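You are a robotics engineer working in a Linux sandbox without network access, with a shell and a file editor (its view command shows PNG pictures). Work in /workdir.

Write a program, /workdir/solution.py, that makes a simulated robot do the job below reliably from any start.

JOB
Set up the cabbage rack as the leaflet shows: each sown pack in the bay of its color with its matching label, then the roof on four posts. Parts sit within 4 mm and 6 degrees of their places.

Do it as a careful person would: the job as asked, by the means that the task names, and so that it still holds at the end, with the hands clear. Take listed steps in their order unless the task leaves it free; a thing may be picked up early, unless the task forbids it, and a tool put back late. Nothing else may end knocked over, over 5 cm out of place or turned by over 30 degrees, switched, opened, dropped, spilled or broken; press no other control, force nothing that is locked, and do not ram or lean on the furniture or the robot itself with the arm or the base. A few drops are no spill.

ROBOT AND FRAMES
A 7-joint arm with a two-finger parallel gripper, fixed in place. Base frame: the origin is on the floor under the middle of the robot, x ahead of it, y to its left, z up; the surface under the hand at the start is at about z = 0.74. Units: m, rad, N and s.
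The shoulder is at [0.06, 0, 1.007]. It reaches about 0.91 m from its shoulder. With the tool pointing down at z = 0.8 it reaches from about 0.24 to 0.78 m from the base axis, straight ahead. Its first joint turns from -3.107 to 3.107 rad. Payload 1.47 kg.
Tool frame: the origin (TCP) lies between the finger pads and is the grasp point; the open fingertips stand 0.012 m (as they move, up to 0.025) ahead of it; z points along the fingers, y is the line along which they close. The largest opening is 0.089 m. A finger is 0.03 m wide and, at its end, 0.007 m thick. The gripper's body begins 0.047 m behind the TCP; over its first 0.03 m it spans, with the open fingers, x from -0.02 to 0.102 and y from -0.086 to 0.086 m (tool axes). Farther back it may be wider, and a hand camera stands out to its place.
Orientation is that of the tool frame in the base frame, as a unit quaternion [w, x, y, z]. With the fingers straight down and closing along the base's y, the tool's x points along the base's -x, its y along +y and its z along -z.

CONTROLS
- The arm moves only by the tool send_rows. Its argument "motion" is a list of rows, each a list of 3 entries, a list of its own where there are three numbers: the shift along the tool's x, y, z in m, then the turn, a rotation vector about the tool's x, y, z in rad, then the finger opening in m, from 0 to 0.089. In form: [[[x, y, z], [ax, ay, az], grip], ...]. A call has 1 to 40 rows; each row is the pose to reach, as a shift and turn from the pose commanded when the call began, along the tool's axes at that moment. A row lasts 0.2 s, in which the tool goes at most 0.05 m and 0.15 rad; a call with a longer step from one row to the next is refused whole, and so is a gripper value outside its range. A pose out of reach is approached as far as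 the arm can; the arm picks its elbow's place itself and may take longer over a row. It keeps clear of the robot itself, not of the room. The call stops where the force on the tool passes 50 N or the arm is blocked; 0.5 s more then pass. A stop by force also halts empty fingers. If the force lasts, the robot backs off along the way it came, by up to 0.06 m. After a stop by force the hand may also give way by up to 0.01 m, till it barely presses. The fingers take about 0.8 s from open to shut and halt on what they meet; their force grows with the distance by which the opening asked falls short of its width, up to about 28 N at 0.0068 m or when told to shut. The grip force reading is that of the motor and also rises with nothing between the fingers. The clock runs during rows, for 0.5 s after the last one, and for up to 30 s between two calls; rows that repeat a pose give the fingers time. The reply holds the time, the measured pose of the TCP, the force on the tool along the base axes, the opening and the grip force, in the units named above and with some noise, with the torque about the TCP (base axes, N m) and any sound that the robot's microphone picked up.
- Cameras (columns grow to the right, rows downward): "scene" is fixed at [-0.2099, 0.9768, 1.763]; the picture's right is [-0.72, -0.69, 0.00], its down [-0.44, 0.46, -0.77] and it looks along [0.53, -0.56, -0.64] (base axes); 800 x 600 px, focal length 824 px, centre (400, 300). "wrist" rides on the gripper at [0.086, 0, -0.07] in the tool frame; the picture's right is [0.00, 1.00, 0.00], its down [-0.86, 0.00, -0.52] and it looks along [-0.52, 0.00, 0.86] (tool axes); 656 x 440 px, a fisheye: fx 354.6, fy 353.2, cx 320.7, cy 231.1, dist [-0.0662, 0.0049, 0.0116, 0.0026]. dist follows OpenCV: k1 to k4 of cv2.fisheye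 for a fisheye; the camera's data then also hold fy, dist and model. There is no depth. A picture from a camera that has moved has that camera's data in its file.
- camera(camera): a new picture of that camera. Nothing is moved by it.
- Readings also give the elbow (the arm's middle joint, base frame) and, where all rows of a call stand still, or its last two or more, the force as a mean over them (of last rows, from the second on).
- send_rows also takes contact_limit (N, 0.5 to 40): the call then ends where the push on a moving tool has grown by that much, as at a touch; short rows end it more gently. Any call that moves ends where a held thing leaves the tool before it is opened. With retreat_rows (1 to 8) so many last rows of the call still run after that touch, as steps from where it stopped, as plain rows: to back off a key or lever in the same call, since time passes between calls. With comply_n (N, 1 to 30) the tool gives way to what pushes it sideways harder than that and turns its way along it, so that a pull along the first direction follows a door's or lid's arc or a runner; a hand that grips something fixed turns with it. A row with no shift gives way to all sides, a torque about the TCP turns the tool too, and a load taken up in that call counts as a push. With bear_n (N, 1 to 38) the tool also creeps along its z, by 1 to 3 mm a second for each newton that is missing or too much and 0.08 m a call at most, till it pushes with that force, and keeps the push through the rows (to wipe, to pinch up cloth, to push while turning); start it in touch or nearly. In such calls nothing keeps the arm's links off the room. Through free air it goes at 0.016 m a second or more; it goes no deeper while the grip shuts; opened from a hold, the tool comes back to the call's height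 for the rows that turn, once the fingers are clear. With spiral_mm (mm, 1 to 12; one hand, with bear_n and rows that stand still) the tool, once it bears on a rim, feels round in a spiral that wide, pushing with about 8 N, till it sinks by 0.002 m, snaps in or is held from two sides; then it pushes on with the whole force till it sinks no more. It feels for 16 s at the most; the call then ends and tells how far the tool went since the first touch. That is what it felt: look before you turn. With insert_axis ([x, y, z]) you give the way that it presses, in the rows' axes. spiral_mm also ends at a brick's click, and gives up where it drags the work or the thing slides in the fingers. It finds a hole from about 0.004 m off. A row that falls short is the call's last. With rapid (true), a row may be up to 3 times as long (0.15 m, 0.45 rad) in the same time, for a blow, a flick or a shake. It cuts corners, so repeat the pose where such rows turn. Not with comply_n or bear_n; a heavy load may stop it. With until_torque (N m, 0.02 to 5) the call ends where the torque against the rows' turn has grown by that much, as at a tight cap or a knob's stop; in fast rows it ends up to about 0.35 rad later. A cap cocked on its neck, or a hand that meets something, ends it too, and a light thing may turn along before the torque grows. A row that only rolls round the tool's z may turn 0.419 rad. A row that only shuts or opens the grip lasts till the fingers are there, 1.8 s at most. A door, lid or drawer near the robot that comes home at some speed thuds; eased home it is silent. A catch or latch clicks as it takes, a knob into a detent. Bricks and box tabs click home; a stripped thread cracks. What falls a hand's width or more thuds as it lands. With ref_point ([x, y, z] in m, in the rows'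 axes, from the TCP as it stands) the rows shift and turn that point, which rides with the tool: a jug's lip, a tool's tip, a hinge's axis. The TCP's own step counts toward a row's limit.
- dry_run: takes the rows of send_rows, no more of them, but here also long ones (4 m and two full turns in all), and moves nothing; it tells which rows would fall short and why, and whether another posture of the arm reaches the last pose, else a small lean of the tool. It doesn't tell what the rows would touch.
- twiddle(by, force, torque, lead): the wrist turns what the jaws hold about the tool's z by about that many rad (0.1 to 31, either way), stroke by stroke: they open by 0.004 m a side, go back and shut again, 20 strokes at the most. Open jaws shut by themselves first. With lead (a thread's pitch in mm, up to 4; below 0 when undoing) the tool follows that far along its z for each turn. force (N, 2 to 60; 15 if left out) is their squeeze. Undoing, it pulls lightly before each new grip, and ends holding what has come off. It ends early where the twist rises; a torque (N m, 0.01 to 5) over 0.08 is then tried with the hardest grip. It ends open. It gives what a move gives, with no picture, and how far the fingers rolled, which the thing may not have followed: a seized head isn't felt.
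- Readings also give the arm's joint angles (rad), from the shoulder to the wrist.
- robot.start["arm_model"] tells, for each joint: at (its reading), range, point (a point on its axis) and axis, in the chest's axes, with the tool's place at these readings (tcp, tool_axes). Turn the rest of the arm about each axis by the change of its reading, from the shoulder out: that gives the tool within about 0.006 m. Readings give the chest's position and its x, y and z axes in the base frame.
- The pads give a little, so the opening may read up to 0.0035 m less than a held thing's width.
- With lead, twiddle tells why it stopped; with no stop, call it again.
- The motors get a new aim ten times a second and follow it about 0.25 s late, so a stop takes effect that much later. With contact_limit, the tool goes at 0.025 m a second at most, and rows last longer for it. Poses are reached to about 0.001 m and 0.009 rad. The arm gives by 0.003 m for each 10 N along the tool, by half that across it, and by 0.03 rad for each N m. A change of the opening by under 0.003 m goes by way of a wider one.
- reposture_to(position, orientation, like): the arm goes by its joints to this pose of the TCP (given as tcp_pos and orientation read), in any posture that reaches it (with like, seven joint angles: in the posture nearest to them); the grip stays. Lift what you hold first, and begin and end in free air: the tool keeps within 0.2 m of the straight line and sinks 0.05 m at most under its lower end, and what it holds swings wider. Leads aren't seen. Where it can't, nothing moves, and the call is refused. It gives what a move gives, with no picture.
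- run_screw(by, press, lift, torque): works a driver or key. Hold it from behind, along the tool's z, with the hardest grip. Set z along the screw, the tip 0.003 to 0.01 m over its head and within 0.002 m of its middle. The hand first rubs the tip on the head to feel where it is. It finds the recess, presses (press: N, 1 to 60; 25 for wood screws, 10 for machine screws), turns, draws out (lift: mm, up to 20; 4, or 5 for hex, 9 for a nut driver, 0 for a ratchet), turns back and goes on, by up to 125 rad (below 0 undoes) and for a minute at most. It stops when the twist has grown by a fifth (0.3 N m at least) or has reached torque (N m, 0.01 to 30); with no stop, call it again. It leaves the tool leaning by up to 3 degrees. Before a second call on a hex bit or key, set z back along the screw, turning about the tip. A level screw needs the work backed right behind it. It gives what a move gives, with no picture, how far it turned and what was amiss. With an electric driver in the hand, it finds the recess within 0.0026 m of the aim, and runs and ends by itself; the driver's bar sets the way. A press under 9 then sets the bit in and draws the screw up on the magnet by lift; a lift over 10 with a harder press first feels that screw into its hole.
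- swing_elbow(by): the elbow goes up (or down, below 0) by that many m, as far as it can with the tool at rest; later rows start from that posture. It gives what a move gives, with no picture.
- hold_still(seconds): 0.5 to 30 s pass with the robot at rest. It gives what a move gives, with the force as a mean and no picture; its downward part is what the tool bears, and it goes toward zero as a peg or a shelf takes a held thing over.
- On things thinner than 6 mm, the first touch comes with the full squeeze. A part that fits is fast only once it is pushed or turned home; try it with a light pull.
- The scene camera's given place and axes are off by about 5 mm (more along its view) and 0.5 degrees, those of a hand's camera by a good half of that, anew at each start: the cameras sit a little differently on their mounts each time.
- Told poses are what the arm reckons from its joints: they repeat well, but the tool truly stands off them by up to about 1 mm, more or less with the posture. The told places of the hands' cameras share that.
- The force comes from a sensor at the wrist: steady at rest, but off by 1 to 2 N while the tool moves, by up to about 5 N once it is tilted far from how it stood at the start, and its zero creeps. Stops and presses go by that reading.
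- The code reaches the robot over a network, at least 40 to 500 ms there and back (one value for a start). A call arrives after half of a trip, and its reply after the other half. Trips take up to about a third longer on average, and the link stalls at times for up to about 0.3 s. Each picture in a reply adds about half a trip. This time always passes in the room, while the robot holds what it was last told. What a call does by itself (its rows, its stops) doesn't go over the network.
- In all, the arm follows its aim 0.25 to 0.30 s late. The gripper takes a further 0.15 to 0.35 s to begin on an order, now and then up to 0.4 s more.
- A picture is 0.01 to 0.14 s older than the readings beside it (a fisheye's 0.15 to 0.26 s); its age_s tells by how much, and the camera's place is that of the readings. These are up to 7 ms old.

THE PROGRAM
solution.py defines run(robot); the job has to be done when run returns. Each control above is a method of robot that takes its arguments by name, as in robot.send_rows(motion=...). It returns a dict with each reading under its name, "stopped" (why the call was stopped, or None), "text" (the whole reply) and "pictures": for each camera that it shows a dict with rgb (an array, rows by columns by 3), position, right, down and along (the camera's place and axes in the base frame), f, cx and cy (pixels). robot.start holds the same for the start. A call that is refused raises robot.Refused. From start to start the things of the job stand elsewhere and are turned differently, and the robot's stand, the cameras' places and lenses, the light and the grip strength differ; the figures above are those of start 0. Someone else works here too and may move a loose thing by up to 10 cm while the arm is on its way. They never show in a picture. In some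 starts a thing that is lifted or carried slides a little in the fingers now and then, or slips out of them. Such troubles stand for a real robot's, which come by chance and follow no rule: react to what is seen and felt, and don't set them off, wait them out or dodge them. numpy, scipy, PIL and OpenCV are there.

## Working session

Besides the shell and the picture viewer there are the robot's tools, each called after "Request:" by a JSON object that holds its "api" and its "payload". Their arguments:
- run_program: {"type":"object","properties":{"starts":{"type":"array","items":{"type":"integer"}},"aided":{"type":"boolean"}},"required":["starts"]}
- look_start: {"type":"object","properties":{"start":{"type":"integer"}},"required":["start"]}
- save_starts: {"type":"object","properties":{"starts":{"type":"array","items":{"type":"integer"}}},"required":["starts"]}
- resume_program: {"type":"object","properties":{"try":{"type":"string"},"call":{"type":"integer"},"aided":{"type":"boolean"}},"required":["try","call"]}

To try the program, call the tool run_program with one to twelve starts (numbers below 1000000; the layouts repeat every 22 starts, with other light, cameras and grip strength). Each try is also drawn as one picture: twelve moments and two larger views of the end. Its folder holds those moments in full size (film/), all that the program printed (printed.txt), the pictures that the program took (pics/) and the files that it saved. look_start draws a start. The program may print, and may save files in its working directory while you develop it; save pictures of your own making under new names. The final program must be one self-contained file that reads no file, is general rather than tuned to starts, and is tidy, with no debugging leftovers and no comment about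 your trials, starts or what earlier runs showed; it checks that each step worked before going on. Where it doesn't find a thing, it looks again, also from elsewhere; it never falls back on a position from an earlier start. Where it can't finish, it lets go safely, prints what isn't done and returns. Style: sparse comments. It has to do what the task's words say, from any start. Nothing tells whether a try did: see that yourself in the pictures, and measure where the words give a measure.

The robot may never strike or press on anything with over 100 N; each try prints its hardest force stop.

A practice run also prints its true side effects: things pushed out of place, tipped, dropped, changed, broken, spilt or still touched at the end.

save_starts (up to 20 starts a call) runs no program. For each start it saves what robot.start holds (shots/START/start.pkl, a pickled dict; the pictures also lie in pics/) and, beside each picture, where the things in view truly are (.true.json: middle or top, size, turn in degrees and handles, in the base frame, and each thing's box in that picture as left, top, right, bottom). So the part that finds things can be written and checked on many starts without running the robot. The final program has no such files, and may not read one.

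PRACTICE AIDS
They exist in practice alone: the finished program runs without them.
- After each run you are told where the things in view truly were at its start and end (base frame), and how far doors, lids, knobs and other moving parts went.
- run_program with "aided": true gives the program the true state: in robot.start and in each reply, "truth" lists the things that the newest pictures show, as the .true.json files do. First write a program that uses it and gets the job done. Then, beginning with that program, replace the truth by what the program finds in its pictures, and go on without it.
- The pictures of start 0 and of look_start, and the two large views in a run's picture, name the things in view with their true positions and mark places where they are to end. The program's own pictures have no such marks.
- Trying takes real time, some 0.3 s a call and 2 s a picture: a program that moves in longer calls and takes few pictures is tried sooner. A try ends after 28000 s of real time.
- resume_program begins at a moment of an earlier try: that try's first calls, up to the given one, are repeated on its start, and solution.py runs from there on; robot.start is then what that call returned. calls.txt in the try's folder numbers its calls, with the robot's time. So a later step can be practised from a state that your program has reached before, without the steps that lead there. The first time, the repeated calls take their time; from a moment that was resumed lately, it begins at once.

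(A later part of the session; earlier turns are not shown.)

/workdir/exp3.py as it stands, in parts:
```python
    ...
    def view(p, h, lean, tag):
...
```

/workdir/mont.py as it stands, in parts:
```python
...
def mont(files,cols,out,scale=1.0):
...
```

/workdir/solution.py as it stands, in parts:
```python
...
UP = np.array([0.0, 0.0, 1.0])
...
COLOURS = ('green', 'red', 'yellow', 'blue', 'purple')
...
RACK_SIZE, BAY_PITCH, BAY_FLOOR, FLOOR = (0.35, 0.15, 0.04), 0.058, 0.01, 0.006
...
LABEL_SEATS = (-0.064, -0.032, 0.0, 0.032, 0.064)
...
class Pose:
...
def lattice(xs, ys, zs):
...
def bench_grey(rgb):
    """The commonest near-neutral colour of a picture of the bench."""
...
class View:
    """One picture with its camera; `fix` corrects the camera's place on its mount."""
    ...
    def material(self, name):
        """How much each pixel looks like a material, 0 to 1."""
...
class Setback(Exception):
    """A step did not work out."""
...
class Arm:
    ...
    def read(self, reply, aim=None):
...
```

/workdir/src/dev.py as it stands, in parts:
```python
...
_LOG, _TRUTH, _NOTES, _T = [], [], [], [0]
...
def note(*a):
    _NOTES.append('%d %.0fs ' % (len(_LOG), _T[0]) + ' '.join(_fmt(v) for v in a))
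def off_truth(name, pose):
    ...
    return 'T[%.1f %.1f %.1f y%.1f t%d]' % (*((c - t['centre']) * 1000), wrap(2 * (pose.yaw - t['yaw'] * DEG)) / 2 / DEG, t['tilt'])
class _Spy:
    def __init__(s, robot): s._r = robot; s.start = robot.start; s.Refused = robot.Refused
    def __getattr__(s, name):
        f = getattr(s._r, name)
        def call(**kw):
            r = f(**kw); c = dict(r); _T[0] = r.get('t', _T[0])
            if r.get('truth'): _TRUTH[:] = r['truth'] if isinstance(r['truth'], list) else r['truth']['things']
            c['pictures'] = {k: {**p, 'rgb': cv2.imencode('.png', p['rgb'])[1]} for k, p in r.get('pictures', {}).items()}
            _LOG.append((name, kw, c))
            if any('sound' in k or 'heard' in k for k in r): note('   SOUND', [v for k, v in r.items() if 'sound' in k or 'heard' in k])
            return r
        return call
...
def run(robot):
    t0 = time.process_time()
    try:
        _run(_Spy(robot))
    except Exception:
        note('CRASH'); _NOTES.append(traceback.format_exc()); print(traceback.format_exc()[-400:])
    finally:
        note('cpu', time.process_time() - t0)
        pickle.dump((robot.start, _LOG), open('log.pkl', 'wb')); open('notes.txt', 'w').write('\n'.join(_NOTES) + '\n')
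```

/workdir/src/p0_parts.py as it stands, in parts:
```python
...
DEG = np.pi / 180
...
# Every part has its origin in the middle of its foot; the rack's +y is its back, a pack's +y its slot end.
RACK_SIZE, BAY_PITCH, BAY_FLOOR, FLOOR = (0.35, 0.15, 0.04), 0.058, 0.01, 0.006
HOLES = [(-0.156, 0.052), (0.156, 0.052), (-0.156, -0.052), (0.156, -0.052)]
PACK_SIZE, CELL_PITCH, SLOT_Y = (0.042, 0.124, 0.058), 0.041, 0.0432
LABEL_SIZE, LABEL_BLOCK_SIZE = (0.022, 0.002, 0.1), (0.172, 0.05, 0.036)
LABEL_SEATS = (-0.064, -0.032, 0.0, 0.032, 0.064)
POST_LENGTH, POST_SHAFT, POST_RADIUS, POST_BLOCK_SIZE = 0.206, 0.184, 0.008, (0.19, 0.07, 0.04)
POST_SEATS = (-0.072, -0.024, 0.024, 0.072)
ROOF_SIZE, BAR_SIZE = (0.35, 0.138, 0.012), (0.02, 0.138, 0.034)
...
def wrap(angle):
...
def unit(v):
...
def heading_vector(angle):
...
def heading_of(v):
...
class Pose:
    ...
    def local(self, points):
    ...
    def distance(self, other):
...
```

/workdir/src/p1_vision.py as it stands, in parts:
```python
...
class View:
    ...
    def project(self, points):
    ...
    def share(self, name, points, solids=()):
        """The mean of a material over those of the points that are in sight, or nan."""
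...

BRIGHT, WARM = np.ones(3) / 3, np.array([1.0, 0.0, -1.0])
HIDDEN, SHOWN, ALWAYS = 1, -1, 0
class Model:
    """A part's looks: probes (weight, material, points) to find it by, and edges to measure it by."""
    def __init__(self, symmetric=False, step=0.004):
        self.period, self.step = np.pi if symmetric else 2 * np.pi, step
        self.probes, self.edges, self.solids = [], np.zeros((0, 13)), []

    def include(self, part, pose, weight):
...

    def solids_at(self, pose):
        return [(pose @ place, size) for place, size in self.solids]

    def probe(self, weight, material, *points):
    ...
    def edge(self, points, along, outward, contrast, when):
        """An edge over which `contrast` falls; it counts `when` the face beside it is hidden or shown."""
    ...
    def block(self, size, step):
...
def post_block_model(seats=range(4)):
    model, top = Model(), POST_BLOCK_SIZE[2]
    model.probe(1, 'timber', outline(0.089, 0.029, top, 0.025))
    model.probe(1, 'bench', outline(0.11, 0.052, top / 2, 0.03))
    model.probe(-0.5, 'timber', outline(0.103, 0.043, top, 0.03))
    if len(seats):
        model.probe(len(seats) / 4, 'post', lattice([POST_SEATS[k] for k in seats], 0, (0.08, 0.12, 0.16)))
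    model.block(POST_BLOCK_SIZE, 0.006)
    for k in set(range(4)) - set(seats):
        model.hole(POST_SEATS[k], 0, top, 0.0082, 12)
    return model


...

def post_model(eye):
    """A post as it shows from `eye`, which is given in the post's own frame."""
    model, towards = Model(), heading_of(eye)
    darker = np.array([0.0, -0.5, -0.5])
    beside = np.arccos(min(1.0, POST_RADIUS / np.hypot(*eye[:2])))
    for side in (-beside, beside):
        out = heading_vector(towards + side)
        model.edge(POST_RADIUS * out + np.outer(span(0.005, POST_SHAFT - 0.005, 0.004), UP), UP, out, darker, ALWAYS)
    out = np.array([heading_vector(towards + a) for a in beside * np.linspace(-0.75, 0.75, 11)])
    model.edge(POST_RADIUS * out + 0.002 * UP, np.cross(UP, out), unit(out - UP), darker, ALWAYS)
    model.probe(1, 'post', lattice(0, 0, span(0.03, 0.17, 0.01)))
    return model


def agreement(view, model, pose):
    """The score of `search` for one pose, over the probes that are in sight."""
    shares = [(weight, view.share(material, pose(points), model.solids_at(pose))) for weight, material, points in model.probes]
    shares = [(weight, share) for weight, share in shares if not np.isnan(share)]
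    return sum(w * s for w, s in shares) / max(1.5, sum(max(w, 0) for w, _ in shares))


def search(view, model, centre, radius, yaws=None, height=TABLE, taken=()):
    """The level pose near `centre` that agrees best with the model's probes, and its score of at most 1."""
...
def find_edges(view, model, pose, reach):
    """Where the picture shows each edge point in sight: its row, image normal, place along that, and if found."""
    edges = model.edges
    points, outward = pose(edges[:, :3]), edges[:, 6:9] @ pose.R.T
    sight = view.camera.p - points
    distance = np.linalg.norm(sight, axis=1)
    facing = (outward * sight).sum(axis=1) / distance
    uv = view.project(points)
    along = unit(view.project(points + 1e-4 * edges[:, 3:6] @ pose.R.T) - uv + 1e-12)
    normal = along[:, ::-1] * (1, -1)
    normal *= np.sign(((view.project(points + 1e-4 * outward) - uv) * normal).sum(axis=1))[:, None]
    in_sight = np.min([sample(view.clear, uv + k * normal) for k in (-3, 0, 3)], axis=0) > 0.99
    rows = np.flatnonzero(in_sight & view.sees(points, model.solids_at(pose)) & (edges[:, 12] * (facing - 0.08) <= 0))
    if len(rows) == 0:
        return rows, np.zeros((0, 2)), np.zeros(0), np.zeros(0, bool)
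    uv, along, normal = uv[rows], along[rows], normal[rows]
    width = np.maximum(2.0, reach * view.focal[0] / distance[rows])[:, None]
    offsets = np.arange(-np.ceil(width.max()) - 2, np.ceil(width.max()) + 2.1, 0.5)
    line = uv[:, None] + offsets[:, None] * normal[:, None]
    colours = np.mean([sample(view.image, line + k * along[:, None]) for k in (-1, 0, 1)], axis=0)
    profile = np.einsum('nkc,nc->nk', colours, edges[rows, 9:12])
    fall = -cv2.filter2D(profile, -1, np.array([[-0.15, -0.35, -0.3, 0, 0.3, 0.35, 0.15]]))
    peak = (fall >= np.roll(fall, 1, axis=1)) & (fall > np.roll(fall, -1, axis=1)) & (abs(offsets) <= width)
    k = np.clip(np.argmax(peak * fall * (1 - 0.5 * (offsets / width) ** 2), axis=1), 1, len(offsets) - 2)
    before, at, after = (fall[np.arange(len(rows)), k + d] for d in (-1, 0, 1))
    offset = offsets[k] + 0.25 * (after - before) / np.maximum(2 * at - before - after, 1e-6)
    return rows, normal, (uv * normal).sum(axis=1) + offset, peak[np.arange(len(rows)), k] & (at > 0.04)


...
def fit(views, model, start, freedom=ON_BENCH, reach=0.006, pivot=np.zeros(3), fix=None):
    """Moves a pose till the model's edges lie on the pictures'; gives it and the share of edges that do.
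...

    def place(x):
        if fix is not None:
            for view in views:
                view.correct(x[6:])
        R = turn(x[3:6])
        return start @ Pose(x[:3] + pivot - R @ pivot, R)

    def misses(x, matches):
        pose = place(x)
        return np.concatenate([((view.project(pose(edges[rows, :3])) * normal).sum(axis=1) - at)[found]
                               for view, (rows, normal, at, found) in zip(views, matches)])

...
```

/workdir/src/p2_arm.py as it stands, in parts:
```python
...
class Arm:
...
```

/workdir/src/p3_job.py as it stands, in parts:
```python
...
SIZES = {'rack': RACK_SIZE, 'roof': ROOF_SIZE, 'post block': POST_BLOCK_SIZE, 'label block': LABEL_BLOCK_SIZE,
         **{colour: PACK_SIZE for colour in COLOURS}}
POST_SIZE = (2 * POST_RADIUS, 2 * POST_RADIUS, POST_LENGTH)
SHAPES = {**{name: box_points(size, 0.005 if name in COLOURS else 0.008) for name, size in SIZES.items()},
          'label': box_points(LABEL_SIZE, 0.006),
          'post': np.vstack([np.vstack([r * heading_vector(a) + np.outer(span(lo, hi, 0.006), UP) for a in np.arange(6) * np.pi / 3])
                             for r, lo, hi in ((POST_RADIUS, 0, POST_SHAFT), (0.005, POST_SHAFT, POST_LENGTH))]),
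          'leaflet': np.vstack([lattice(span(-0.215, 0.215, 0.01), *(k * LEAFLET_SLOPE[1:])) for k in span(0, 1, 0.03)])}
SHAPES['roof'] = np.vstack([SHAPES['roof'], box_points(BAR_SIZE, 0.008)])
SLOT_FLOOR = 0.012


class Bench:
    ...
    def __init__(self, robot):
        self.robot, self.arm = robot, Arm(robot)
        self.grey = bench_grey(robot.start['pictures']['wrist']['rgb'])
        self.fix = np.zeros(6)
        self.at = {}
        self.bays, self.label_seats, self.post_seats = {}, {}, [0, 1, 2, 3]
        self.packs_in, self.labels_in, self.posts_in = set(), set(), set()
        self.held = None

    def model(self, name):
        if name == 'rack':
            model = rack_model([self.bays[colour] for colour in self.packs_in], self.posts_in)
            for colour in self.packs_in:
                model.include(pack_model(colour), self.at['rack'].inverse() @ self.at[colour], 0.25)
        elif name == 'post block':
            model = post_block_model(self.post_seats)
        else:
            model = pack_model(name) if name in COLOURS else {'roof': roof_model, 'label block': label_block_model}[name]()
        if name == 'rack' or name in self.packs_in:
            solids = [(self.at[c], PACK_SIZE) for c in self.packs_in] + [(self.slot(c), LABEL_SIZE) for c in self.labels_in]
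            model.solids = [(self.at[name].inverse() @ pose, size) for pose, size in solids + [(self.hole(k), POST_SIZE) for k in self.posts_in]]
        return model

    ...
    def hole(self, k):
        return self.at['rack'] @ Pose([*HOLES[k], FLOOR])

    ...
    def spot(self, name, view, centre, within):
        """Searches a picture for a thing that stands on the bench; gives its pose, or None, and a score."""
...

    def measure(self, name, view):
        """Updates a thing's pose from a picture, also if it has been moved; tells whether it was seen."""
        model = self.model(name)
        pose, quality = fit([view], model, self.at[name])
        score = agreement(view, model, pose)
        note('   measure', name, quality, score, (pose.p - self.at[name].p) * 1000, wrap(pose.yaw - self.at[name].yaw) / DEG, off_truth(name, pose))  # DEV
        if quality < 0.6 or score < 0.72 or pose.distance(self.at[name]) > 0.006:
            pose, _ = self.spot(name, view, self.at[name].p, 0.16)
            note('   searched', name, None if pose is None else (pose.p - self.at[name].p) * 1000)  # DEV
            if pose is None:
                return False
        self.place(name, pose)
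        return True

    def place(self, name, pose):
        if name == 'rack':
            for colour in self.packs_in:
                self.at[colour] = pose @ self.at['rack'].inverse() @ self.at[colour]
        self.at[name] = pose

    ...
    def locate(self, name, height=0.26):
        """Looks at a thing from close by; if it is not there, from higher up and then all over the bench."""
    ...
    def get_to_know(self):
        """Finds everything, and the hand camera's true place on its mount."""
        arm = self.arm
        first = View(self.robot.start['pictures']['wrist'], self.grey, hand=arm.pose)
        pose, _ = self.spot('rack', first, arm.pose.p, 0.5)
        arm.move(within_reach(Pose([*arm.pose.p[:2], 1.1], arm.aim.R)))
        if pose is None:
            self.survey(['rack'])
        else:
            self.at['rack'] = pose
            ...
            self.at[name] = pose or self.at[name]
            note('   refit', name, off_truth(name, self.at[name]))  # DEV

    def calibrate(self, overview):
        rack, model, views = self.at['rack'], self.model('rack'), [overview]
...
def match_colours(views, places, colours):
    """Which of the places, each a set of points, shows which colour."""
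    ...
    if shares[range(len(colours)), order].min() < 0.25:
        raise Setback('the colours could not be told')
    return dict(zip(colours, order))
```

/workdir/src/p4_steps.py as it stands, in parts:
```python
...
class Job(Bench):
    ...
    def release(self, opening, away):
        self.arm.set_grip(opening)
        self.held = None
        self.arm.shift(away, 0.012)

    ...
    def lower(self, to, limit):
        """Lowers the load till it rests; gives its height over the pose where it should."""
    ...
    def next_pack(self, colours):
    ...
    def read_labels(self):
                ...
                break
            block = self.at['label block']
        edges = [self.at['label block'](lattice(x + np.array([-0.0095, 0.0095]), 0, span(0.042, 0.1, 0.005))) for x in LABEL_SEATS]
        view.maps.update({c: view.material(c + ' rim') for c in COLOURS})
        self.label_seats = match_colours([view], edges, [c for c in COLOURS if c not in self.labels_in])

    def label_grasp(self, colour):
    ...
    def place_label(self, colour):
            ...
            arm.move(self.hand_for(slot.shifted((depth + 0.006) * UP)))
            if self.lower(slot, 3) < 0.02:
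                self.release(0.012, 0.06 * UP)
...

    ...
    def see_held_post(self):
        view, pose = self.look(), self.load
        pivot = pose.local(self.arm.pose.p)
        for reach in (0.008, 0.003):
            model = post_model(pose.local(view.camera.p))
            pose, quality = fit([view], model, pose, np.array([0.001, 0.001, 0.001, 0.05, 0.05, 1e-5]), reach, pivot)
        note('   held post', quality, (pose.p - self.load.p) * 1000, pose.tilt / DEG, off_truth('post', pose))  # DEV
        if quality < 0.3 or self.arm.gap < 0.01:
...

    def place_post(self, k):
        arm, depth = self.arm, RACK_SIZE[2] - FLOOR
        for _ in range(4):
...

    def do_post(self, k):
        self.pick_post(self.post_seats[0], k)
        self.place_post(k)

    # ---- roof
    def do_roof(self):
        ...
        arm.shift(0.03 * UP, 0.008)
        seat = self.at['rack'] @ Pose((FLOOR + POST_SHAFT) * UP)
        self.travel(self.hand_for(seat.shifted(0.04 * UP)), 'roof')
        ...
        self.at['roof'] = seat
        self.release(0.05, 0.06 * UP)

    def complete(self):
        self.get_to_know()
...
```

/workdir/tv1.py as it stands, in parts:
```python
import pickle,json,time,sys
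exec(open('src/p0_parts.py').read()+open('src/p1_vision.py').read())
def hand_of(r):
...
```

View /workdir/tmp/a.png

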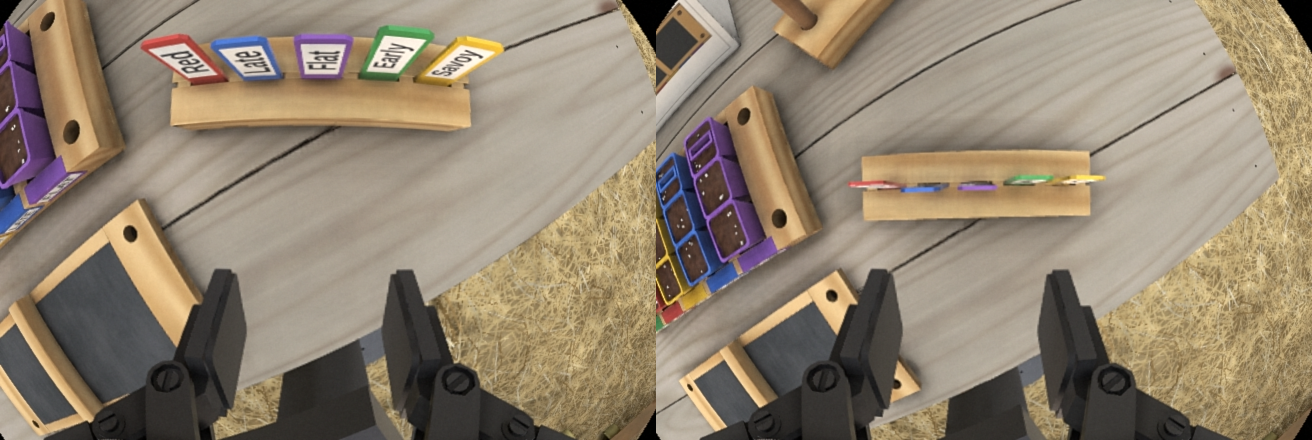

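```bash
cd /workdir && cat > ed.py <<'E'
class F:
    def __init__(s,p): s.p='/workdir/src/'+p; s.s=open(s.p).read()
    def __enter__(s): return s
    def __exit__(s,*a):
        if a[0] is None: open(s.p,'w').write(s.s)
    def rep(s,a,b):
        assert s.s.count(a)==1, (s.s.count(a),a)
        s.s=s.s.replace(a,b)
    def span(s,a,b,new):
        i=s.s.index(a); j=s.s.index(b,i+1) if b else len(s.s)
        s.s=s.s[:i]+new+s.s[j:]
E
python3 - <<'E'
from ed import F
with F('p3_job.py') as f:
    f.rep('''        if name == 'rack' or name in self.packs_in:
''','''        if name == 'label block':
            model.solids = [(Pose([x, 0, FLOOR]), (0.024, 0.008, 0.102)) for x in LABEL_SEATS]
        if name == 'rack' or name in self.packs_in:
''')
    f.rep("< 0.25:\n        raise Setback('the colours","< 0.06:\n        raise Setback('the colours")
with F('p4_steps.py') as f:
    f.rep('''        edges = [self.at['label block'](lattice(x + np.array([-0.0095, 0.0095]), 0, span(0.042, 0.1, 0.005))) for x in LABEL_SEATS]
        view.maps.update({c: view.material(c + ' rim') for c in COLOURS})
        self.label_seats = match_colours([view], edges, [c for c in COLOURS if c not in self.labels_in])
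''','''        faces = [self.at['label block'](lattice(x + span(-0.012, 0.012, 0.001), 0, span(0.04, 0.108, 0.002))) for x in LABEL_SEATS]
        self.label_seats = match_colours([view], faces, [c for c in COLOURS if c not in self.labels_in])
''')
    f.span('    def complete(self):',None,'''    def next_step(self):
        if not self.bays:
            return self.get_to_know,
        if len(self.packs_in) < 5:
            return self.do_pack, self.next_pack([c for c in COLOURS if c not in self.packs_in])
        if len(self.labels_in) < 5:
            return (self.do_label, next(c for c in COLOURS if c not in self.labels_in)) if self.label_seats else (self.read_labels,)
        if len(self.posts_in) < 4:
            return self.do_post, min(set(range(4)) - self.posts_in)
        return None if self.roof_on else (self.do_roof,)

    def complete(self):
        while self.next_step():
            step, *what = self.next_step()
            checkpoint(self, step.__name__, *what)  # DEV
            step(*what)


def run(robot):
    job = Job(robot)
    restore(job)  # DEV
    job.complete()


''')
    f.rep('''        self.release(0.05, 0.06 * UP)
''','''        self.release(0.05, 0.06 * UP)
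        self.roof_on = True
''')
    f.rep('''    def do_post(self, k):
''','''    def do_post(self, k):
        if len(self.post_seats) == 4:
            self.locate('post block', 0.36)
''')
with F('p3_job.py') as f:
    f.rep("        self.held = None\n","        self.held, self.roof_on, self.ground = None, False, None\n")
    f.rep('''off_truth(name, self.at[name]))  # DEV
''','''off_truth(name, self.at[name]))  # DEV
        self.ground = cv2.convexHull(np.vstack([self.at[name](SHAPES[name])[:, :2] for name in SIZES]).astype(np.float32))
''')
with F('dev.py') as f:
    f.rep("class _Spy:",'''_STATES, _RESUME = [], None
def _src(v):
    if isinstance(v, Pose): return 'Pose(%s, %s)' % (_src(v.p), _src(v.R))
    if isinstance(v, np.ndarray): return 'np.array(%r, "%s")' % (v.tolist(), v.dtype)
    if isinstance(v, dict): return '{' + ', '.join(_src(k) + ': ' + _src(x) for k, x in v.items()) + '}'
    if isinstance(v, (list, tuple, set)): return type(v).__name__ + '([' + ', '.join(map(_src, v)) + '])'
    return repr(v.item() if isinstance(v, np.generic) else v)
def checkpoint(job, *what):
    note('STEP', *what)
    _STATES.append('%d %s' % (len(_LOG) + _N0[0], _src([{k: v for k, v in o.__dict__.items() if k not in ('robot', 'arm')} for o in (job, job.arm)])))
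def restore(job):
    if _RESUME: job.__dict__.update(_RESUME[0]); job.arm.__dict__.update(_RESUME[1])
_N0 = [0]
class _Spy:''')
    f.rep("(len(_LOG), _T[0])","(len(_LOG) + _N0[0], _T[0])")
    f.rep("open('notes.txt', 'w')","open('states.txt', 'w').write('\\n'.join(_STATES)); open('notes.txt', 'w')")
with F('p3_job.py') as f:
    f.rep("        self.grey = bench_grey(robot.start['pictures']['wrist']['rgb'])\n        self.fix = np.zeros(6)\n","        self.grey, self.fix = None, np.zeros(6)\n")
    f.rep('''        first = View(''','''        self.grey = bench_grey(self.robot.start['pictures']['wrist']['rgb'])
        first = View(''')
E
cat > build.sh <<'E'
#!/bin/bash
# ./build.sh | ./build.sh final | ./build.sh RUN_FOLDER CALL (state for resume_program)
cd /workdir
if [ "$1" = final ]; then cat src/p[0-9]*.py | grep -v '# DEV$' > solution.py; else cat src/p[0-9]*.py src/dev.py > solution.py; fi
if [ -n "$2" ]; then echo >> solution.py; echo "_N0[0] = $2" >> solution.py; echo "_RESUME = $(grep "^$2 " runs/$1/states.txt | tail -1 | cut -d' ' -f2-)" >> solution.py; fi
python3 -m py_compile solution.py && wc -l solution.py
E
./build.sh
```

```text
1331 solution.py
```

Request:
{"api": "run_program", "payload": {"starts": [0], "aided": true}}

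```text
start 0: the program ran to its end; ended at 573 s after 254 calls; force stops 0; side effects: none; picture: runs/010_start0/film.png
truly, at the start (base frame, m): rack base middle [0.547, 0.089, 0.76], turned -95.0 degrees; green cell pack middle [0.6, 0.431, 0.769], turned 80.0 degrees; green stake label middle [0.403, -0.245, 0.796], turned -119.0 degrees; red cell pack middle [0.388, 0.521, 0.769], turned 84.0 degrees; red stake label middle [0.45, -0.161, 0.796], turned -119.0 degrees; yellow cell pack middle [0.659, 0.564, 0.769], turned 53.0 degrees; yellow stake label middle [0.387, -0.273, 0.796], turned -119.0 degrees; blue cell pack middle [0.582, 0.323, 0.769], turned -81.0 degrees; blue stake label middle [0.432, -0.187, 0.796], turned -119.0 degrees; purple cell pack middle [0.427, 0.364, 0.769], turned 177.0 degrees; purple stake label middle [0.416, -0.215, 0.796], turned -119.0 degrees; roof post middle [0.624, -0.166, 0.849], turned -68.0 degrees; roof post middle [0.642, -0.21, 0.849], turned -68.0 degrees; roof post middle [0.66, -0.255, 0.849], turned -68.0 degrees; roof post middle [0.678, -0.299, 0.849], turned -68.0 degrees; rack roof middle [0.347, 0.103, 0.757], turned -90.0 degrees
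truly, at the end (base frame, m): rack base middle [0.547, 0.089, 0.76], turned -95.0 degrees; green cell pack middle [0.558, 0.204, 0.779], turned -96.0 degrees; green stake label middle [0.601, 0.2, 0.822], turned -97.0 degrees; red cell pack middle [0.552, 0.145, 0.779], turned -95.0 degrees; red stake label middle [0.595, 0.142, 0.822], turned -95.0 degrees; yellow cell pack middle [0.548, 0.089, 0.779], turned -95.0 degrees; yellow stake label middle [0.592, 0.086, 0.822], turned -95.0 degrees; blue cell pack middle [0.543, 0.033, 0.779], turned -95.0 degrees; blue stake label middle [0.586, 0.03, 0.822], turned -95.0 degrees; purple cell pack middle [0.537, -0.028, 0.779], turned -95.0 degrees; purple stake label middle [0.58, -0.031, 0.822], turned -95.0 degrees; roof post middle [0.613, 0.24, 0.853], turned -30.0 degrees; roof post middle [0.584, -0.071, 0.853], turned -46.0 degrees; roof post middle [0.51, 0.25, 0.853], turned -6.0 degrees; roof post middle [0.48, -0.061, 0.853], turned -50.0 degrees; rack roof middle [0.547, 0.09, 0.952], turned -95.0 degrees
```

```bash
cd /workdir; sed -n '/STEP read_labels/,$p' runs/010_start0/notes.txt | cut -c1-260
```

```text
108 249s STEP read_labels
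110 254s    measure label block 0.65 1 [0.106 -0.531 -0] 0.0716 
110 254s    colours (3, 0, 4, 1, 2) [0.315 0.209 0.277 0.277 0.266]
110 254s STEP do_label green
113 261s    measure label block 1 0.971 [-2.6 -3.36 0.0001] 0.0317 
116 267s    gripped green label 0.0022 [0 -0.2 -0.6]
117 269s    tight way -0.00222 [np.float64(0.009080426759764205), np.float64(0.015004825861585863)] [0.601 0.201 0.911]
119 276s    measure rack 0.853 0.884 [-0.684 -0.0804 -0] 0.0845 T[-0.7 1.2 0.0 y-0.4 t0]
119 276s    in bay green 0.968 [0.886 0.378 0.323] [-0.0283 -0.753 0.143] T[-0.5 0.1 0.3 y-0.2 t0]
121 281s    stop stopped in row 10: the force on the tool changed b
121 281s    lowered [0.623 0.159 12.3] [0 -0.2 0.4] 0.0022
123 285s STEP do_label red
126 291s    measure label block 0.867 0.905 [-0.484 0.0351 0] -0.373 
129 297s    gripped red label 0.0022 [-0.2 -0.2 -0.1]
130 300s    tight way -0.00219 [np.float64(0.0090799072540319), np.float64(0.014999372884631157)] [0.594 0.143 0.911]
132 304s    measure rack 0.745 0.909 [0.568 0.0529 -0.0003] 0.052 T[-0.1 1.2 0.0 y-0.3 t0]
132 304s    in bay red 0.944 [3.1 -0.872 0.258] [-0.171 -0.908 -0.0979] T[-0.7 0.4 0.3 y-0.4 t0]
134 309s    stop stopped in row 10: the force on the tool changed b
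134 309s    lowered [0.652 0.129 10.1] [-0.4 -0.2 0.4] 0.0022
136 313s STEP do_label yellow
139 320s    measure label block 0.984 0.972 [-0.126 0.33 0.0001] 0.333 
142 326s    gripped yellow label 0.0022 [-0.2 -0.2 -0.4]
145 334s    measure rack 0.788 0.969 [-0.264 0.109 -0.0002] -0.0818 T[-0.4 1.3 0.0 y-0.4 t0]
145 334s    in bay yellow 0.969 [1.39 0.61 0.436] [0.0521 -0.863 0.118] T[-0.9 0.3 0.4 y-0.3 t0]
147 339s    stop stopped in row 10: the force on the tool changed b
147 339s    lowered [-0.0323 0.113 9.53] [-0.3 -0.2 0.3] 0.0022
149 344s STEP do_label blue
152 349s    measure label block 0.966 0.947 [-0.301 0.213 0.0001] -0.0924 
155 356s    gripped blue label 0.0022 [-0.2 -0.1 -0.2]
156 358s    tight way -0.00209 [np.float64(0.009224763068122959), np.float64(0.015001346393695264)] [0.585 0.029 0.911]
158 362s    measure rack 0.725 0.794 [-0.144 0.0672 -0.0001] 0.123 T[-0.5 1.4 0.0 y-0.3 t0]
158 362s    in bay blue 0.978 [-0.859 0.891 0.407] [-0.0032 -0.484 0.0365] T[-0.9 0.6 0.4 y-0.2 t0]
160 367s    stop stopped in row 10: the force on the tool changed b
160 367s    lowered [-0.0778 -0.192 9.7] [-0.3 0 0.1] 0.0022
162 371s STEP do_label purple
165 376s    measure label block 0.865 0.952 [-0.139 0.169 0.0001] 0.147 
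168 383s    gripped purple label 0.0022 [-0.1 -0.2 -0.1]
171 390s    measure rack 0.703 0.835 [-0.0343 0.0483 0] 0.00891 T[-0.5 1.4 0.0 y-0.3 t0]
171 390s    in bay purple 0.977 [2.49 0.305 0.372] [-0.149 -0.488 -0.114] T[-0.0 0.7 0.4 y-0.4 t0]
173 395s    stop stopped in row 10: the force on the tool changed b
173 395s    lowered [0.609 -0.372 9.55] [-0.5 -0.1 0.6] 0.0022
175 399s STEP do_post 0
177 404s    measure post block 0.707 0.732 [0.334 0.245 0] 0.0414 
180 408s    measure post block 0.455 0.526 [0.538 0.218 0] 0.156 
180 408s    searched post block [8.88 -19.8 -0]
182 411s    measure post block 0.568 0.737 [0.436 0.0674 0] 0.0201 
182 411s    searched post block [0.43 0.0627 -0]
185 418s    gripped post 0.0158 [-0.6 -1 -0.3]
186 421s    tight way -0.00105 [np.float64(0.011801847256720066), np.float64(-0.0003287779092788698)] [0.592 0.232 0.962]
188 427s    held post 0.5 [0.549 -0.349 0.0058] 0.68 T[0.3 0.5 -0.6 y2.1 t0]
188 427s    measure rack 0.884 0.825 [0.85 -0.0457 0.0002] 0.108 T[0.3 1.4 0.0 y-0.2 t0]
192 436s    stop stopped in row 9: the force on the tool changed by
192 436s    lowered [0.996 -0.191 3.81] [0.4 -1.9 0.5] 0.0155
194 441s STEP do_post 1
196 445s    measure post block 0.806 0.661 [-0.29 -0.491 0.0001] -0.0448 
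196 445s    searched post block None
198 448s    measure post block 0.958 0.818 [-1.09 -0.618 0.0001] -0.0683 
201 456s    gripped post 0.0158 [-0.7 -1.1 -0.2]
204 460s    held post 0.483 [1.44 0.832 -0.004] 0.511 T[-0.1 1.3 0.1 y0.4 t0]
204 460s    measure rack 0.818 0.832 [-0.104 0.416 0] -0.222 T[0.2 1.8 0.0 y-0.4 t0]
208 470s    stop stopped in row 8: the force on the tool changed by
208 470s    lowered [0.35 -0.207 4.1] [-0.3 -1.4 -0.1] 0.0158
210 474s STEP do_post 2
212 477s    measure post block 0.73 0.795 [0.892 -0.0721 0.0001] 0.0818 
215 485s    gripped post 0.0158 [-0.5 -0.9 -0.5]
216 488s    tight way -0.00114 [np.float64(0.011766391806304455), np.float64(0.001524860419332981)] [0.49 0.24 0.962]
218 494s    held post 0.559 [0.311 -0.0629 -0.0284] 0.272 T[0.2 1.4 -1.0 y-9.3 t0]
218 494s    measure rack 0.845 0.943 [-0.104 0.0125 0.0002] 0.215 T[0.1 1.8 0.0 y-0.2 t0]
222 504s    stop stopped in row 9: the force on the tool changed by
222 504s    lowered [-0.289 -0.608 3.57] [0 -1.8 0.2] 0.0155
224 508s STEP do_post 3
226 514s    measure post block 0.739 0.807 [-0.0286 0.485 0] -0.0662 
229 521s    gripped post 0.0158 [-0.4 -1.3 -0.1]
232 529s    held post 0.817 [-0.794 0.215 -0.15] 0.513 T[-0.2 1.5 -0.5 y0.1 t0]
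232 529s    measure rack 0.824 0.854 [-0.349 0.173 -0.0003] -0.0691 T[-0.3 2.0 0.0 y-0.2 t0]
236 538s    stop stopped in row 8: the force on the tool changed by
236 538s    lowered [0.755 -0.933 3.75] [-0.6 -1.4 0.2] 0.0158
238 542s STEP do_roof
240 545s    measure rack 0.857 0.882 [0.0115 -0.127 -0] 0.0677 T[-0.2 1.9 0.0 y-0.2 t0]
243 550s    measure roof 0.824 1 [0.454 -0.435 0.0003] 0.0692 T[-0.6 0.6 0.0 y0.5 t0]
246 556s    gripped roof 0.0202 [0.1 -0.4 -0.3]
249 562s    held roof 0.76 [-0.979 0.0695 0.638] [-0.198 -0.0135 0.0258] T[-0.2 1.5 -0.2 y0.0 t0]
252 568s    stop stopped in row 6: the force on the tool changed by
252 568s    lowered [0.551 0.605 5.34] [-0.2 -0.4 0.1] 0.0202
254 573s cpu 14.4
```

```bash
cd /workdir
ls runs/010_start0/film; ls runs/010_start0/pics/*png | wc -l
```

```text
00_0s.png
01_27s.png
02_54s.png
03_85s.png
04_109s.png
05_141s.png
06_184s.png
07_237s.png
08_297s.png
09_395s.png
10_487s.png
11_573s.png
54
```

View /workdir/runs/010_start0/film.png

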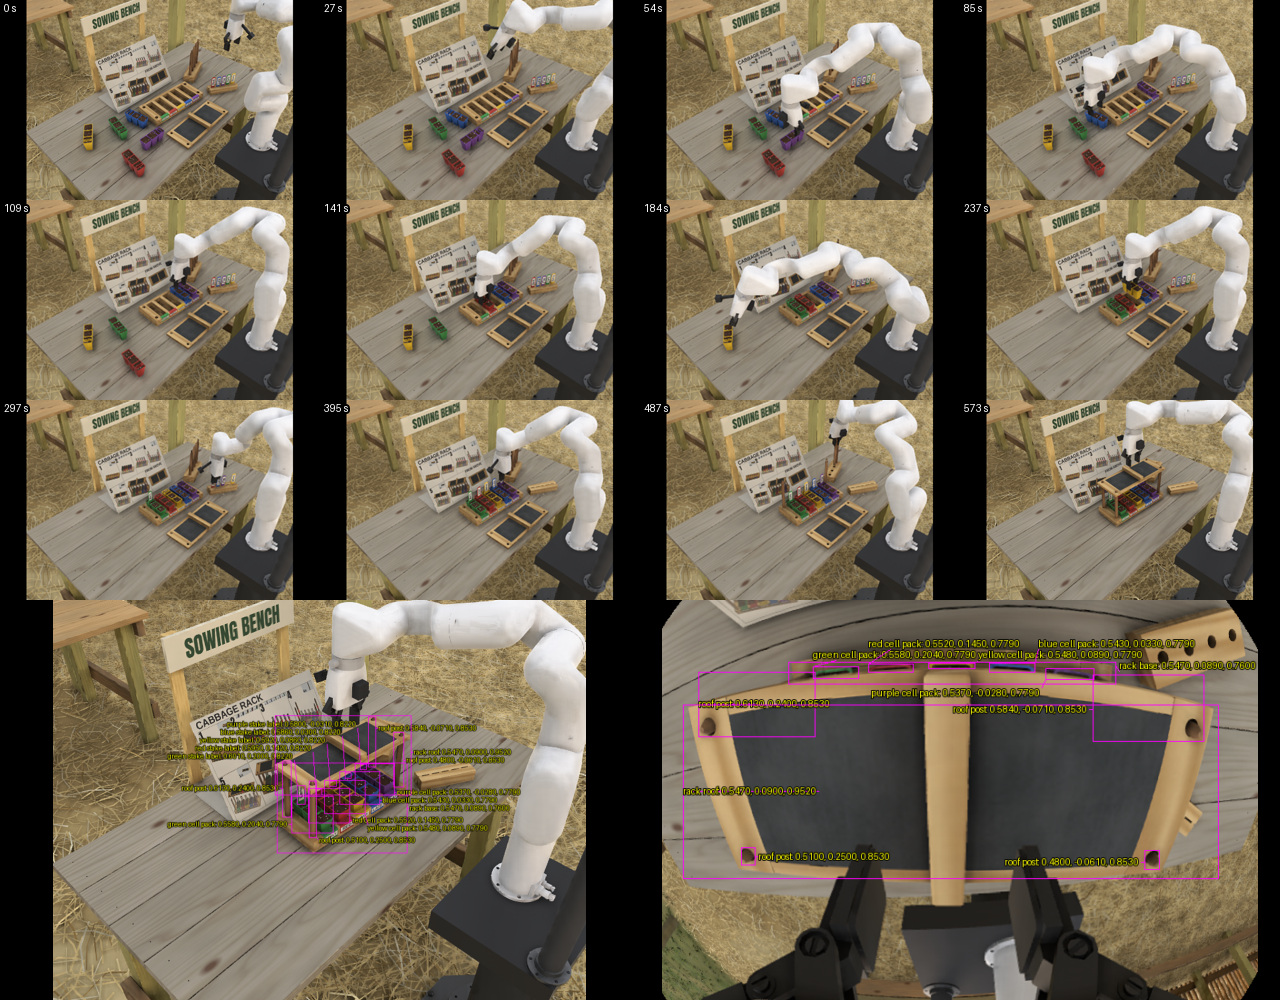

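```bash
cd /workdir && cat > lg.py <<'E'
import pickle,cv2,numpy as np,sys
from mont import mont
def load(run):
    s,L=pickle.load(open(f'/workdir/runs/{run}/log.pkl','rb')); return s,L
def pic(L,n,cam='wrist'):
    p=L[n-1][2]['pictures'][cam]; return {**p,'rgb':cv2.imdecode(p['rgb'],1)}
def truth(L,n):
    T={}
    for c in L[:n]:
        t=c[2].get('truth')
        if t:
            t=t if isinstance(t,list) else t['things']
            for name in {x['name'] for x in t}: T[name]=[x for x in t if x['name']==name]
    return T
if __name__=='__main__':
    s,L=load(sys.argv[1]); n0=int(sys.argv[2]) if sys.argv[2][0]=='+' else 0
    ns=[int(a)-n0 for a in sys.argv[2+(n0>0):] if a[0]!='x']; sc=[float(a[1:]) for a in sys.argv[2:] if a[0]=='x']
    fs=[]
    for i,n in enumerate(ns):
        p=L[n-1][2]['pictures']; k=list(p)[0]; cv2.imwrite(f'/workdir/tmp/_{i}.png',pic(L,n,k)['rgb'][...,::-1]); fs.append(f'/workdir/tmp/_{i}.png')
    import subprocess; subprocess.run(['python3','/workdir/mont.py','/workdir/tmp/a.png',str(2 if len(fs)<5 and not sc else 3),str(sc[0] if sc else 1.0 if len(fs)<5 else .66),*fs])
E
python3 lg.py 010_start0 177 180 188 196 119 249; python3 - <<'E'
from lg import *
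s,L=load('010_start0')
for k,v in truth(L,254).items():
    for t in v: print(k,t['centre'],t['yaw'],t['tilt'])
print(L[-1][2]['text']); print(L[-1][2].keys())
E
```

```text
blue stake label [0.586, 0.03, 0.822] -95.0 0
purple stake label [0.58, -0.031, 0.822] -95.0 0
rack roof [0.547, 0.09, 0.952] -95.0 0
yellow cell pack [0.548, 0.089, 0.779] -95.0 0
yellow stake label [0.592, 0.086, 0.822] -95.0 2
blue cell pack [0.543, 0.033, 0.779] -95.0 0
red stake label [0.595, 0.142, 0.822] -95.0 0
red cell pack [0.552, 0.145, 0.779] -95.0 0
green cell pack [0.558, 0.204, 0.779] -96.0 0
purple cell pack [0.537, -0.028, 0.779] -95.0 0
green stake label [0.601, 0.2, 0.822] -97.0 0
roof post [0.613, 0.24, 0.853] -30.0 0
roof post [0.584, -0.071, 0.853] -46.0 0
roof post [0.51, 0.25, 0.853] -6.0 0
roof post [0.48, -0.061, 0.853] -50.0 0
rack base [0.547, 0.089, 0.76] -95.0 0
t: 572.8
tcp_pos: [0.5474, 0.0897, 1.0359]
orientation: [-0.001, 0.999, -0.045, 0.002]
ft_force: [-0.3, -0.3, -0.7]
mean force: [-0.24, -0.53, -0.33]
torque: [0.07, -0.06, -0.01]
finger_gap: 0.0504
gripper_force: 0.1
joint angles: [0.283, 0.052, -0.105, 1.784, 0.007, 1.302, 0.265]
elbow: [0.1261, 0.0139, 1.297]
joints allow a turn about the tool's z of: [2.793, -3.316]
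chest position: [0.0, 0.0001, 1.0069]
chest axes: [[1.0, 0.0, 0.0], [0.0, 1.0, 0.0], [0.0, 0.0, 1.0]]
dict_keys(['stopped', 'text', 't', 'tcp_pos', 'orientation', 'ft_force', 'mean force', 'torque', 'finger_gap', 'gripper_force', 'joint angles', 'elbow', "joints allow a turn about the tool's z of", 'chest position', 'chest axes', 'truth', 'pictures'])
```

View /workdir/tmp/a.png

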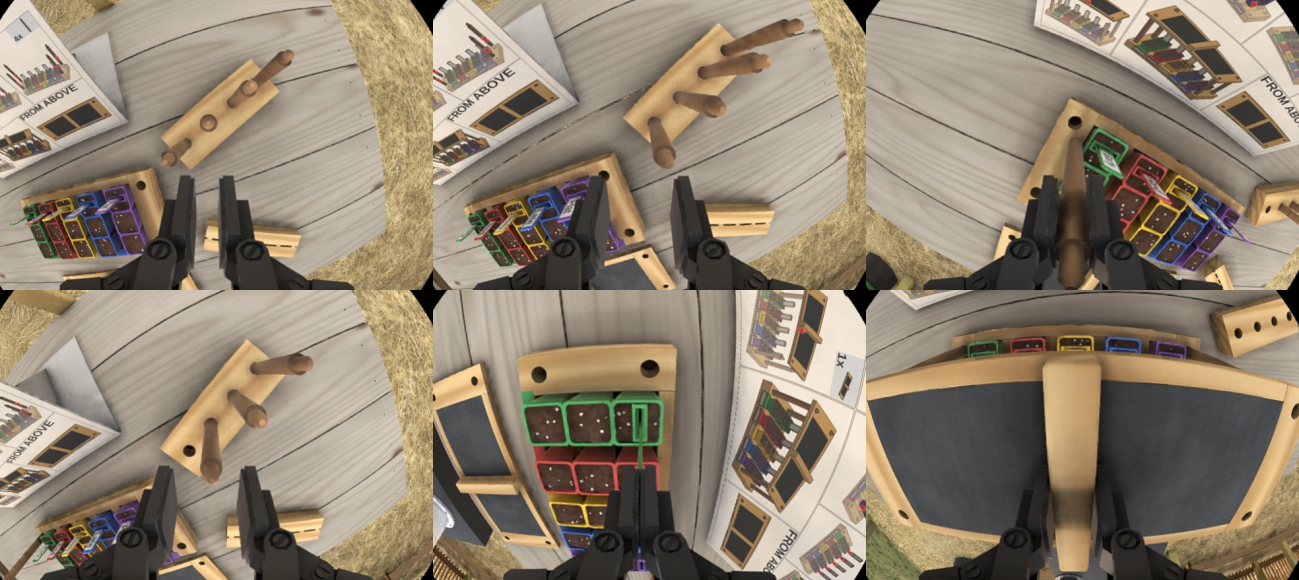

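```bash
cd /workdir && python3 - <<'E'
from ed import F
with F('p0_parts.py') as f:
    f.rep("RACK_SIZE, BAY_PITCH, BAY_FLOOR, FLOOR = (0.35, 0.15, 0.04), 0.058, 0.01, 0.006","RACK_SIZE, BAY_PITCH, RACK_FLOOR, BLOCK_FLOOR = (0.35, 0.15, 0.04), 0.058, 0.01, 0.006")
    f.rep("PACK_SIZE, CELL_PITCH, SLOT_Y = (0.042, 0.124, 0.058), 0.041, 0.0432","PACK_SIZE, CELL_PITCH, SLOT_Y, SLOT_FLOOR = (0.042, 0.124, 0.058), 0.041, 0.0432, 0.022")
    f.rep("0.206, 0.184, 0.008, (0.19, 0.07, 0.04)\n","0.206, 0.185, 0.008, (0.19, 0.07, 0.04)\nPOST_SIZE = (2 * POST_RADIUS, 2 * POST_RADIUS, POST_LENGTH)\n")
with F('p3_job.py') as f:
    f.rep("POST_SIZE = (2 * POST_RADIUS, 2 * POST_RADIUS, POST_LENGTH)\n","")
    f.rep("SLOT_FLOOR = 0.012\n","")
    f.rep("BAY_FLOOR","RACK_FLOOR")
    f.rep("Pose([*HOLES[k], FLOOR])","Pose([*HOLES[k], RACK_FLOOR])")
    f.s=f.s.replace(", 0, FLOOR]",", 0, BLOCK_FLOOR]")
    f.span("    def measure(self, name, view):","    def place(self",'''    def measure(self, name, view):
        """Updates a thing's pose from a picture, also if it has been moved; tells whether it was seen."""
        model, known = self.model(name), self.at[name]
        near, _ = search(view, model, known.p, 0.03, known.yaw + np.arange(-12, 13, 3) * DEG)
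        fits = [fit([view], model, start) for start in (known, near)]
        scores = [(quality, agreement(view, model, pose)) for pose, quality in fits]
        best = int(sum(scores[1]) > sum(scores[0]) + 0.03)
        pose, (quality, score) = fits[best][0], scores[best]
        note('   measure', name, best, quality, score, (pose.p - known.p) * 1000, wrap(pose.yaw - known.yaw) / DEG, off_truth(name, pose))  # DEV
        if quality < 0.55 or score < 0.72 or pose.distance(known) > 0.006:
            pose, _ = self.spot(name, view, known.p, 0.16)
            note('   searched', name, None if pose is None else (pose.p - known.p) * 1000)  # DEV
            if pose is None:
                return False
        self.place(name, pose)
        return True

''')
with F('p4_steps.py') as f:
    f.rep("RACK_SIZE[2] - FLOOR","RACK_SIZE[2] - RACK_FLOOR")
    f.rep("(FLOOR + POST_SHAFT)","(RACK_FLOOR + POST_SHAFT)")
    f.rep("if self.lower(slot, 3) < 0.02:","if self.lower(slot, 3) < 0.006:")
    f.rep('''        pivot = pose.local(self.arm.pose.p)
        for reach in (0.008, 0.003):
            model = post_model(pose.local(view.camera.p))
            pose, quality = fit([view], model, pose, np.array([0.001, 0.001, 0.001, 0.05, 0.05, 1e-5]), reach, pivot)
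''','''        pose, quality = fit([view], post_model(), pose, np.array([0.001, 0.001, 0.001, 0.05, 0.05, 1e-5]), 0.008, pose.local(self.arm.pose.p))
''')
with F('p1_vision.py') as f:
    f.rep("        self.probes, self.edges, self.solids = [], np.zeros((0, 13)), []\n","        self.probes, self.edges, self.solids, self.rods = [], np.zeros((0, 13)), [], []\n")
    f.rep('''    def solids_at(self, pose):''','''    def edges_from(self, eye):
        """The fixed edges and the outlines of the rods (foot, lowest and highest level, radius, if the foot shows)."""
        seen = Model()
        for foot, low, high, r, whole in self.rods:
            towards, beside = heading_of(eye - foot), np.arccos(min(1.0, r / np.hypot(*(eye - foot)[:2])))
            for side in (-beside, beside):
                out = heading_vector(towards + side)
                seen.edge(foot + r * out + np.outer(span(low, high, 0.005), UP), UP, out, DARKER, ALWAYS)
            if whole:
                out = np.array([heading_vector(towards + a) for a in beside * np.linspace(-0.75, 0.75, 11)])
                seen.edge(foot + r * out + 0.002 * UP, np.cross(UP, out), unit(out - UP), DARKER, ALWAYS)
        return np.vstack([self.edges, seen.edges])

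    def solids_at(self, pose):''')
    f.rep("BRIGHT, WARM = np.ones(3) / 3, np.array([1.0, 0.0, -1.0])","BRIGHT, WARM, DARKER = np.ones(3) / 3, np.array([1.0, 0.0, -1.0]), np.array([0.0, -0.5, -0.5])")
    f.span("def post_model(eye):","def agreement",'''def post_model():
    model = Model()
    model.rods.append((np.zeros(3), 0.005, POST_SHAFT - 0.005, POST_RADIUS, True))
    model.probe(1, 'post', lattice(0, 0, span(0.03, 0.17, 0.01)))
    return model


''')
    f.rep('''    model.block(POST_BLOCK_SIZE, 0.006)
''','''    model.block(POST_BLOCK_SIZE, 0.006)
    for k in seats:
        model.rods.append((np.array([POST_SEATS[k], 0, 0]), top + 0.003, top + 0.05, POST_RADIUS, False))
        model.solids.append((Pose([POST_SEATS[k], 0, top + 0.001]), (0.0125, 0.0125, POST_LENGTH - top)))
''')
    f.rep('''its row, image normal, place along that, and if found."""
    edges = model.edges
''','''the point, image normal, place along that, and if found."""
    edges = model.edges_from(pose.local(view.camera.p))
''')
    f.rep("        return rows, np.zeros((0, 2)), np.zeros(0), np.zeros(0, bool)","        return np.zeros((0, 3)), np.zeros((0, 2)), np.zeros(0), np.zeros(0, bool)")
    f.rep("    return rows, normal, (uv * normal)","    return edges[rows, :3], normal, (uv * normal)")
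    f.rep("    edges = model.edges\n\n    def place","\n    def place")
    f.rep('''view.project(pose(edges[rows, :3])) * normal).sum(axis=1) - at)[found]
                               for view, (rows, normal''','''view.project(pose(points)) * normal).sum(axis=1) - at)[found]
                               for view, (points, normal''')
    f.rep('''    shares = [(weight, view.share(material, pose(points), model.solids_at(pose))) for weight, material, points in model.probes]''',
          '''    solids = model.solids_at(pose)
    shares = [(weight, view.share(material, pose(points), () if material == 'post' else solids)) for weight, material, points in model.probes]''')
E
./build.sh; cat > off.py <<'E'
# offline helpers: the dev build's names, and views from a run's log
import sys; sys.path.insert(0,'/workdir')
exec(''.join(open('/workdir/src/'+f).read() for f in sorted(__import__('os').listdir('/workdir/src')) if f[0]=='p'))
exec(open('/workdir/src/dev.py').read())
import lg
def hand_of(r):
    q=r['orientation']; return Pose(r['tcp_pos'],Rotation.from_quat([*q[1:],q[0]]).as_matrix())
class Run:
    def __init__(s,name,n0=0):
        s.start,s.L=lg.load(name); s.n0=n0
        s.states=[(int(l.split(' ',1)[0]),l.split(' ',1)[1]) for l in open(f'/workdir/runs/{name}/states.txt').read().split('\n')]
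    def reading(s,n): return next(c[2] for c in s.L[:n-s.n0][::-1] if 'tcp_pos' in c[2])
    def job(s,n):
        j=Job.__new__(Job); j.arm=Arm.__new__(Arm); a,b=eval([t for k,t in s.states if k<=n][-1]); j.__dict__.update(a); j.arm.__dict__.update(b)
        j.arm.read(s.reading(n)); _TRUTH[:]=sum(lg.truth(s.L,n-s.n0).values(),[]); return j
    def view(s,n):
        j=s.job(max(n,s.states[1][0]) if len(s.states)>1 and s.n0==0 else n); r=s.reading(n); return View(lg.pic(s.L,n-s.n0),j.grey,j.fix,hand_of(r),r['finger_gap'])
def draw(view,model,pose,out='/workdir/tmp/a.png',k=2):
    im=cv2.resize(np.clip(view.image*150,0,255).astype(np.uint8)[...,::-1],None,fx=k,fy=k)
    pts,n,at,found=find_edges(view,model,pose,0.001); uv=view.project(pose(pts)); good=found&(abs((uv*n).sum(1)-at)<1)
    for p,g in zip(uv,good): cv2.circle(im,tuple(np.round((p+.5)*k-.5).astype(int).tolist()),1,(0,255,0) if g else (0,0,255),-1)
    if out: cv2.imwrite(out,im)
    return im
E
python3 - <<'E'
from off import *
import off
R=Run('010_start0')
for n in (177,180,182,196,198,212,226):
    j=R.job(n); v=R.view(n); off._NOTES.clear(); j.measure('post block',v); print(n,j.at['post block'].p.round(4),j.at['post block'].yaw/DEG,off._NOTES)
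for n in (3,5,7):
    j=R.job(17); v=R.view(n); p,s=j.spot('post block',v,np.array([.6,-.2,0]),.2); print(n,p and p.p.round(4),s)
E
```

```text
1339 solution.py
177 [ 0.6513 -0.2307  0.74  ] -67.53366605158799 ['0 0s    measure post block 1 0.935 0.794 [8.75 -19.9 0] 0.111 ', '0 0s    searched post block [8.75 -19.9 0]']
180 [ 0.6511 -0.2309  0.74  ] -67.55726959146648 ['0 0s    measure post block 1 0.87 0.868 [8.78 -19.9 0] -0.12 ', '0 0s    searched post block [8.58 -20 0.0001]']
182 [ 0.6511 -0.2308  0.74  ] -67.55230616205678 ['0 0s    measure post block 1 0.644 0.87 [8.57 -20 0] 0.0845 ', '0 0s    searched post block [8.56 -20 0]']
196 [ 0.6517 -0.2309  0.74  ] -67.69580991653 ['0 0s    measure post block 1 0.873 0.771 [-0.556 -0.572 0.0001] -0.279 ']
198 [ 0.6511 -0.231   0.74  ] -67.55202795981198 ['0 0s    measure post block 0 0.993 0.831 [-1.14 -0.672 0.0001] -0.135 ']
212 [ 0.652  -0.2311  0.74  ] -67.41091368483772 ['0 0s    measure post block 0 0.835 0.853 [0.895 -0.165 0] 0.074 ']
226 [ 0.6521 -0.231   0.74  ] -67.50304842999131 ['0 0s    measure post block 0 0.814 0.855 [0.11 0.0667 0] -0.1 ']
3 [ 0.6509 -0.231   0.74  ] 1.2416074687784369
5 None 0.0
7 [ 0.6512 -0.2302  0.74  ] 1.1757337621280124
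```

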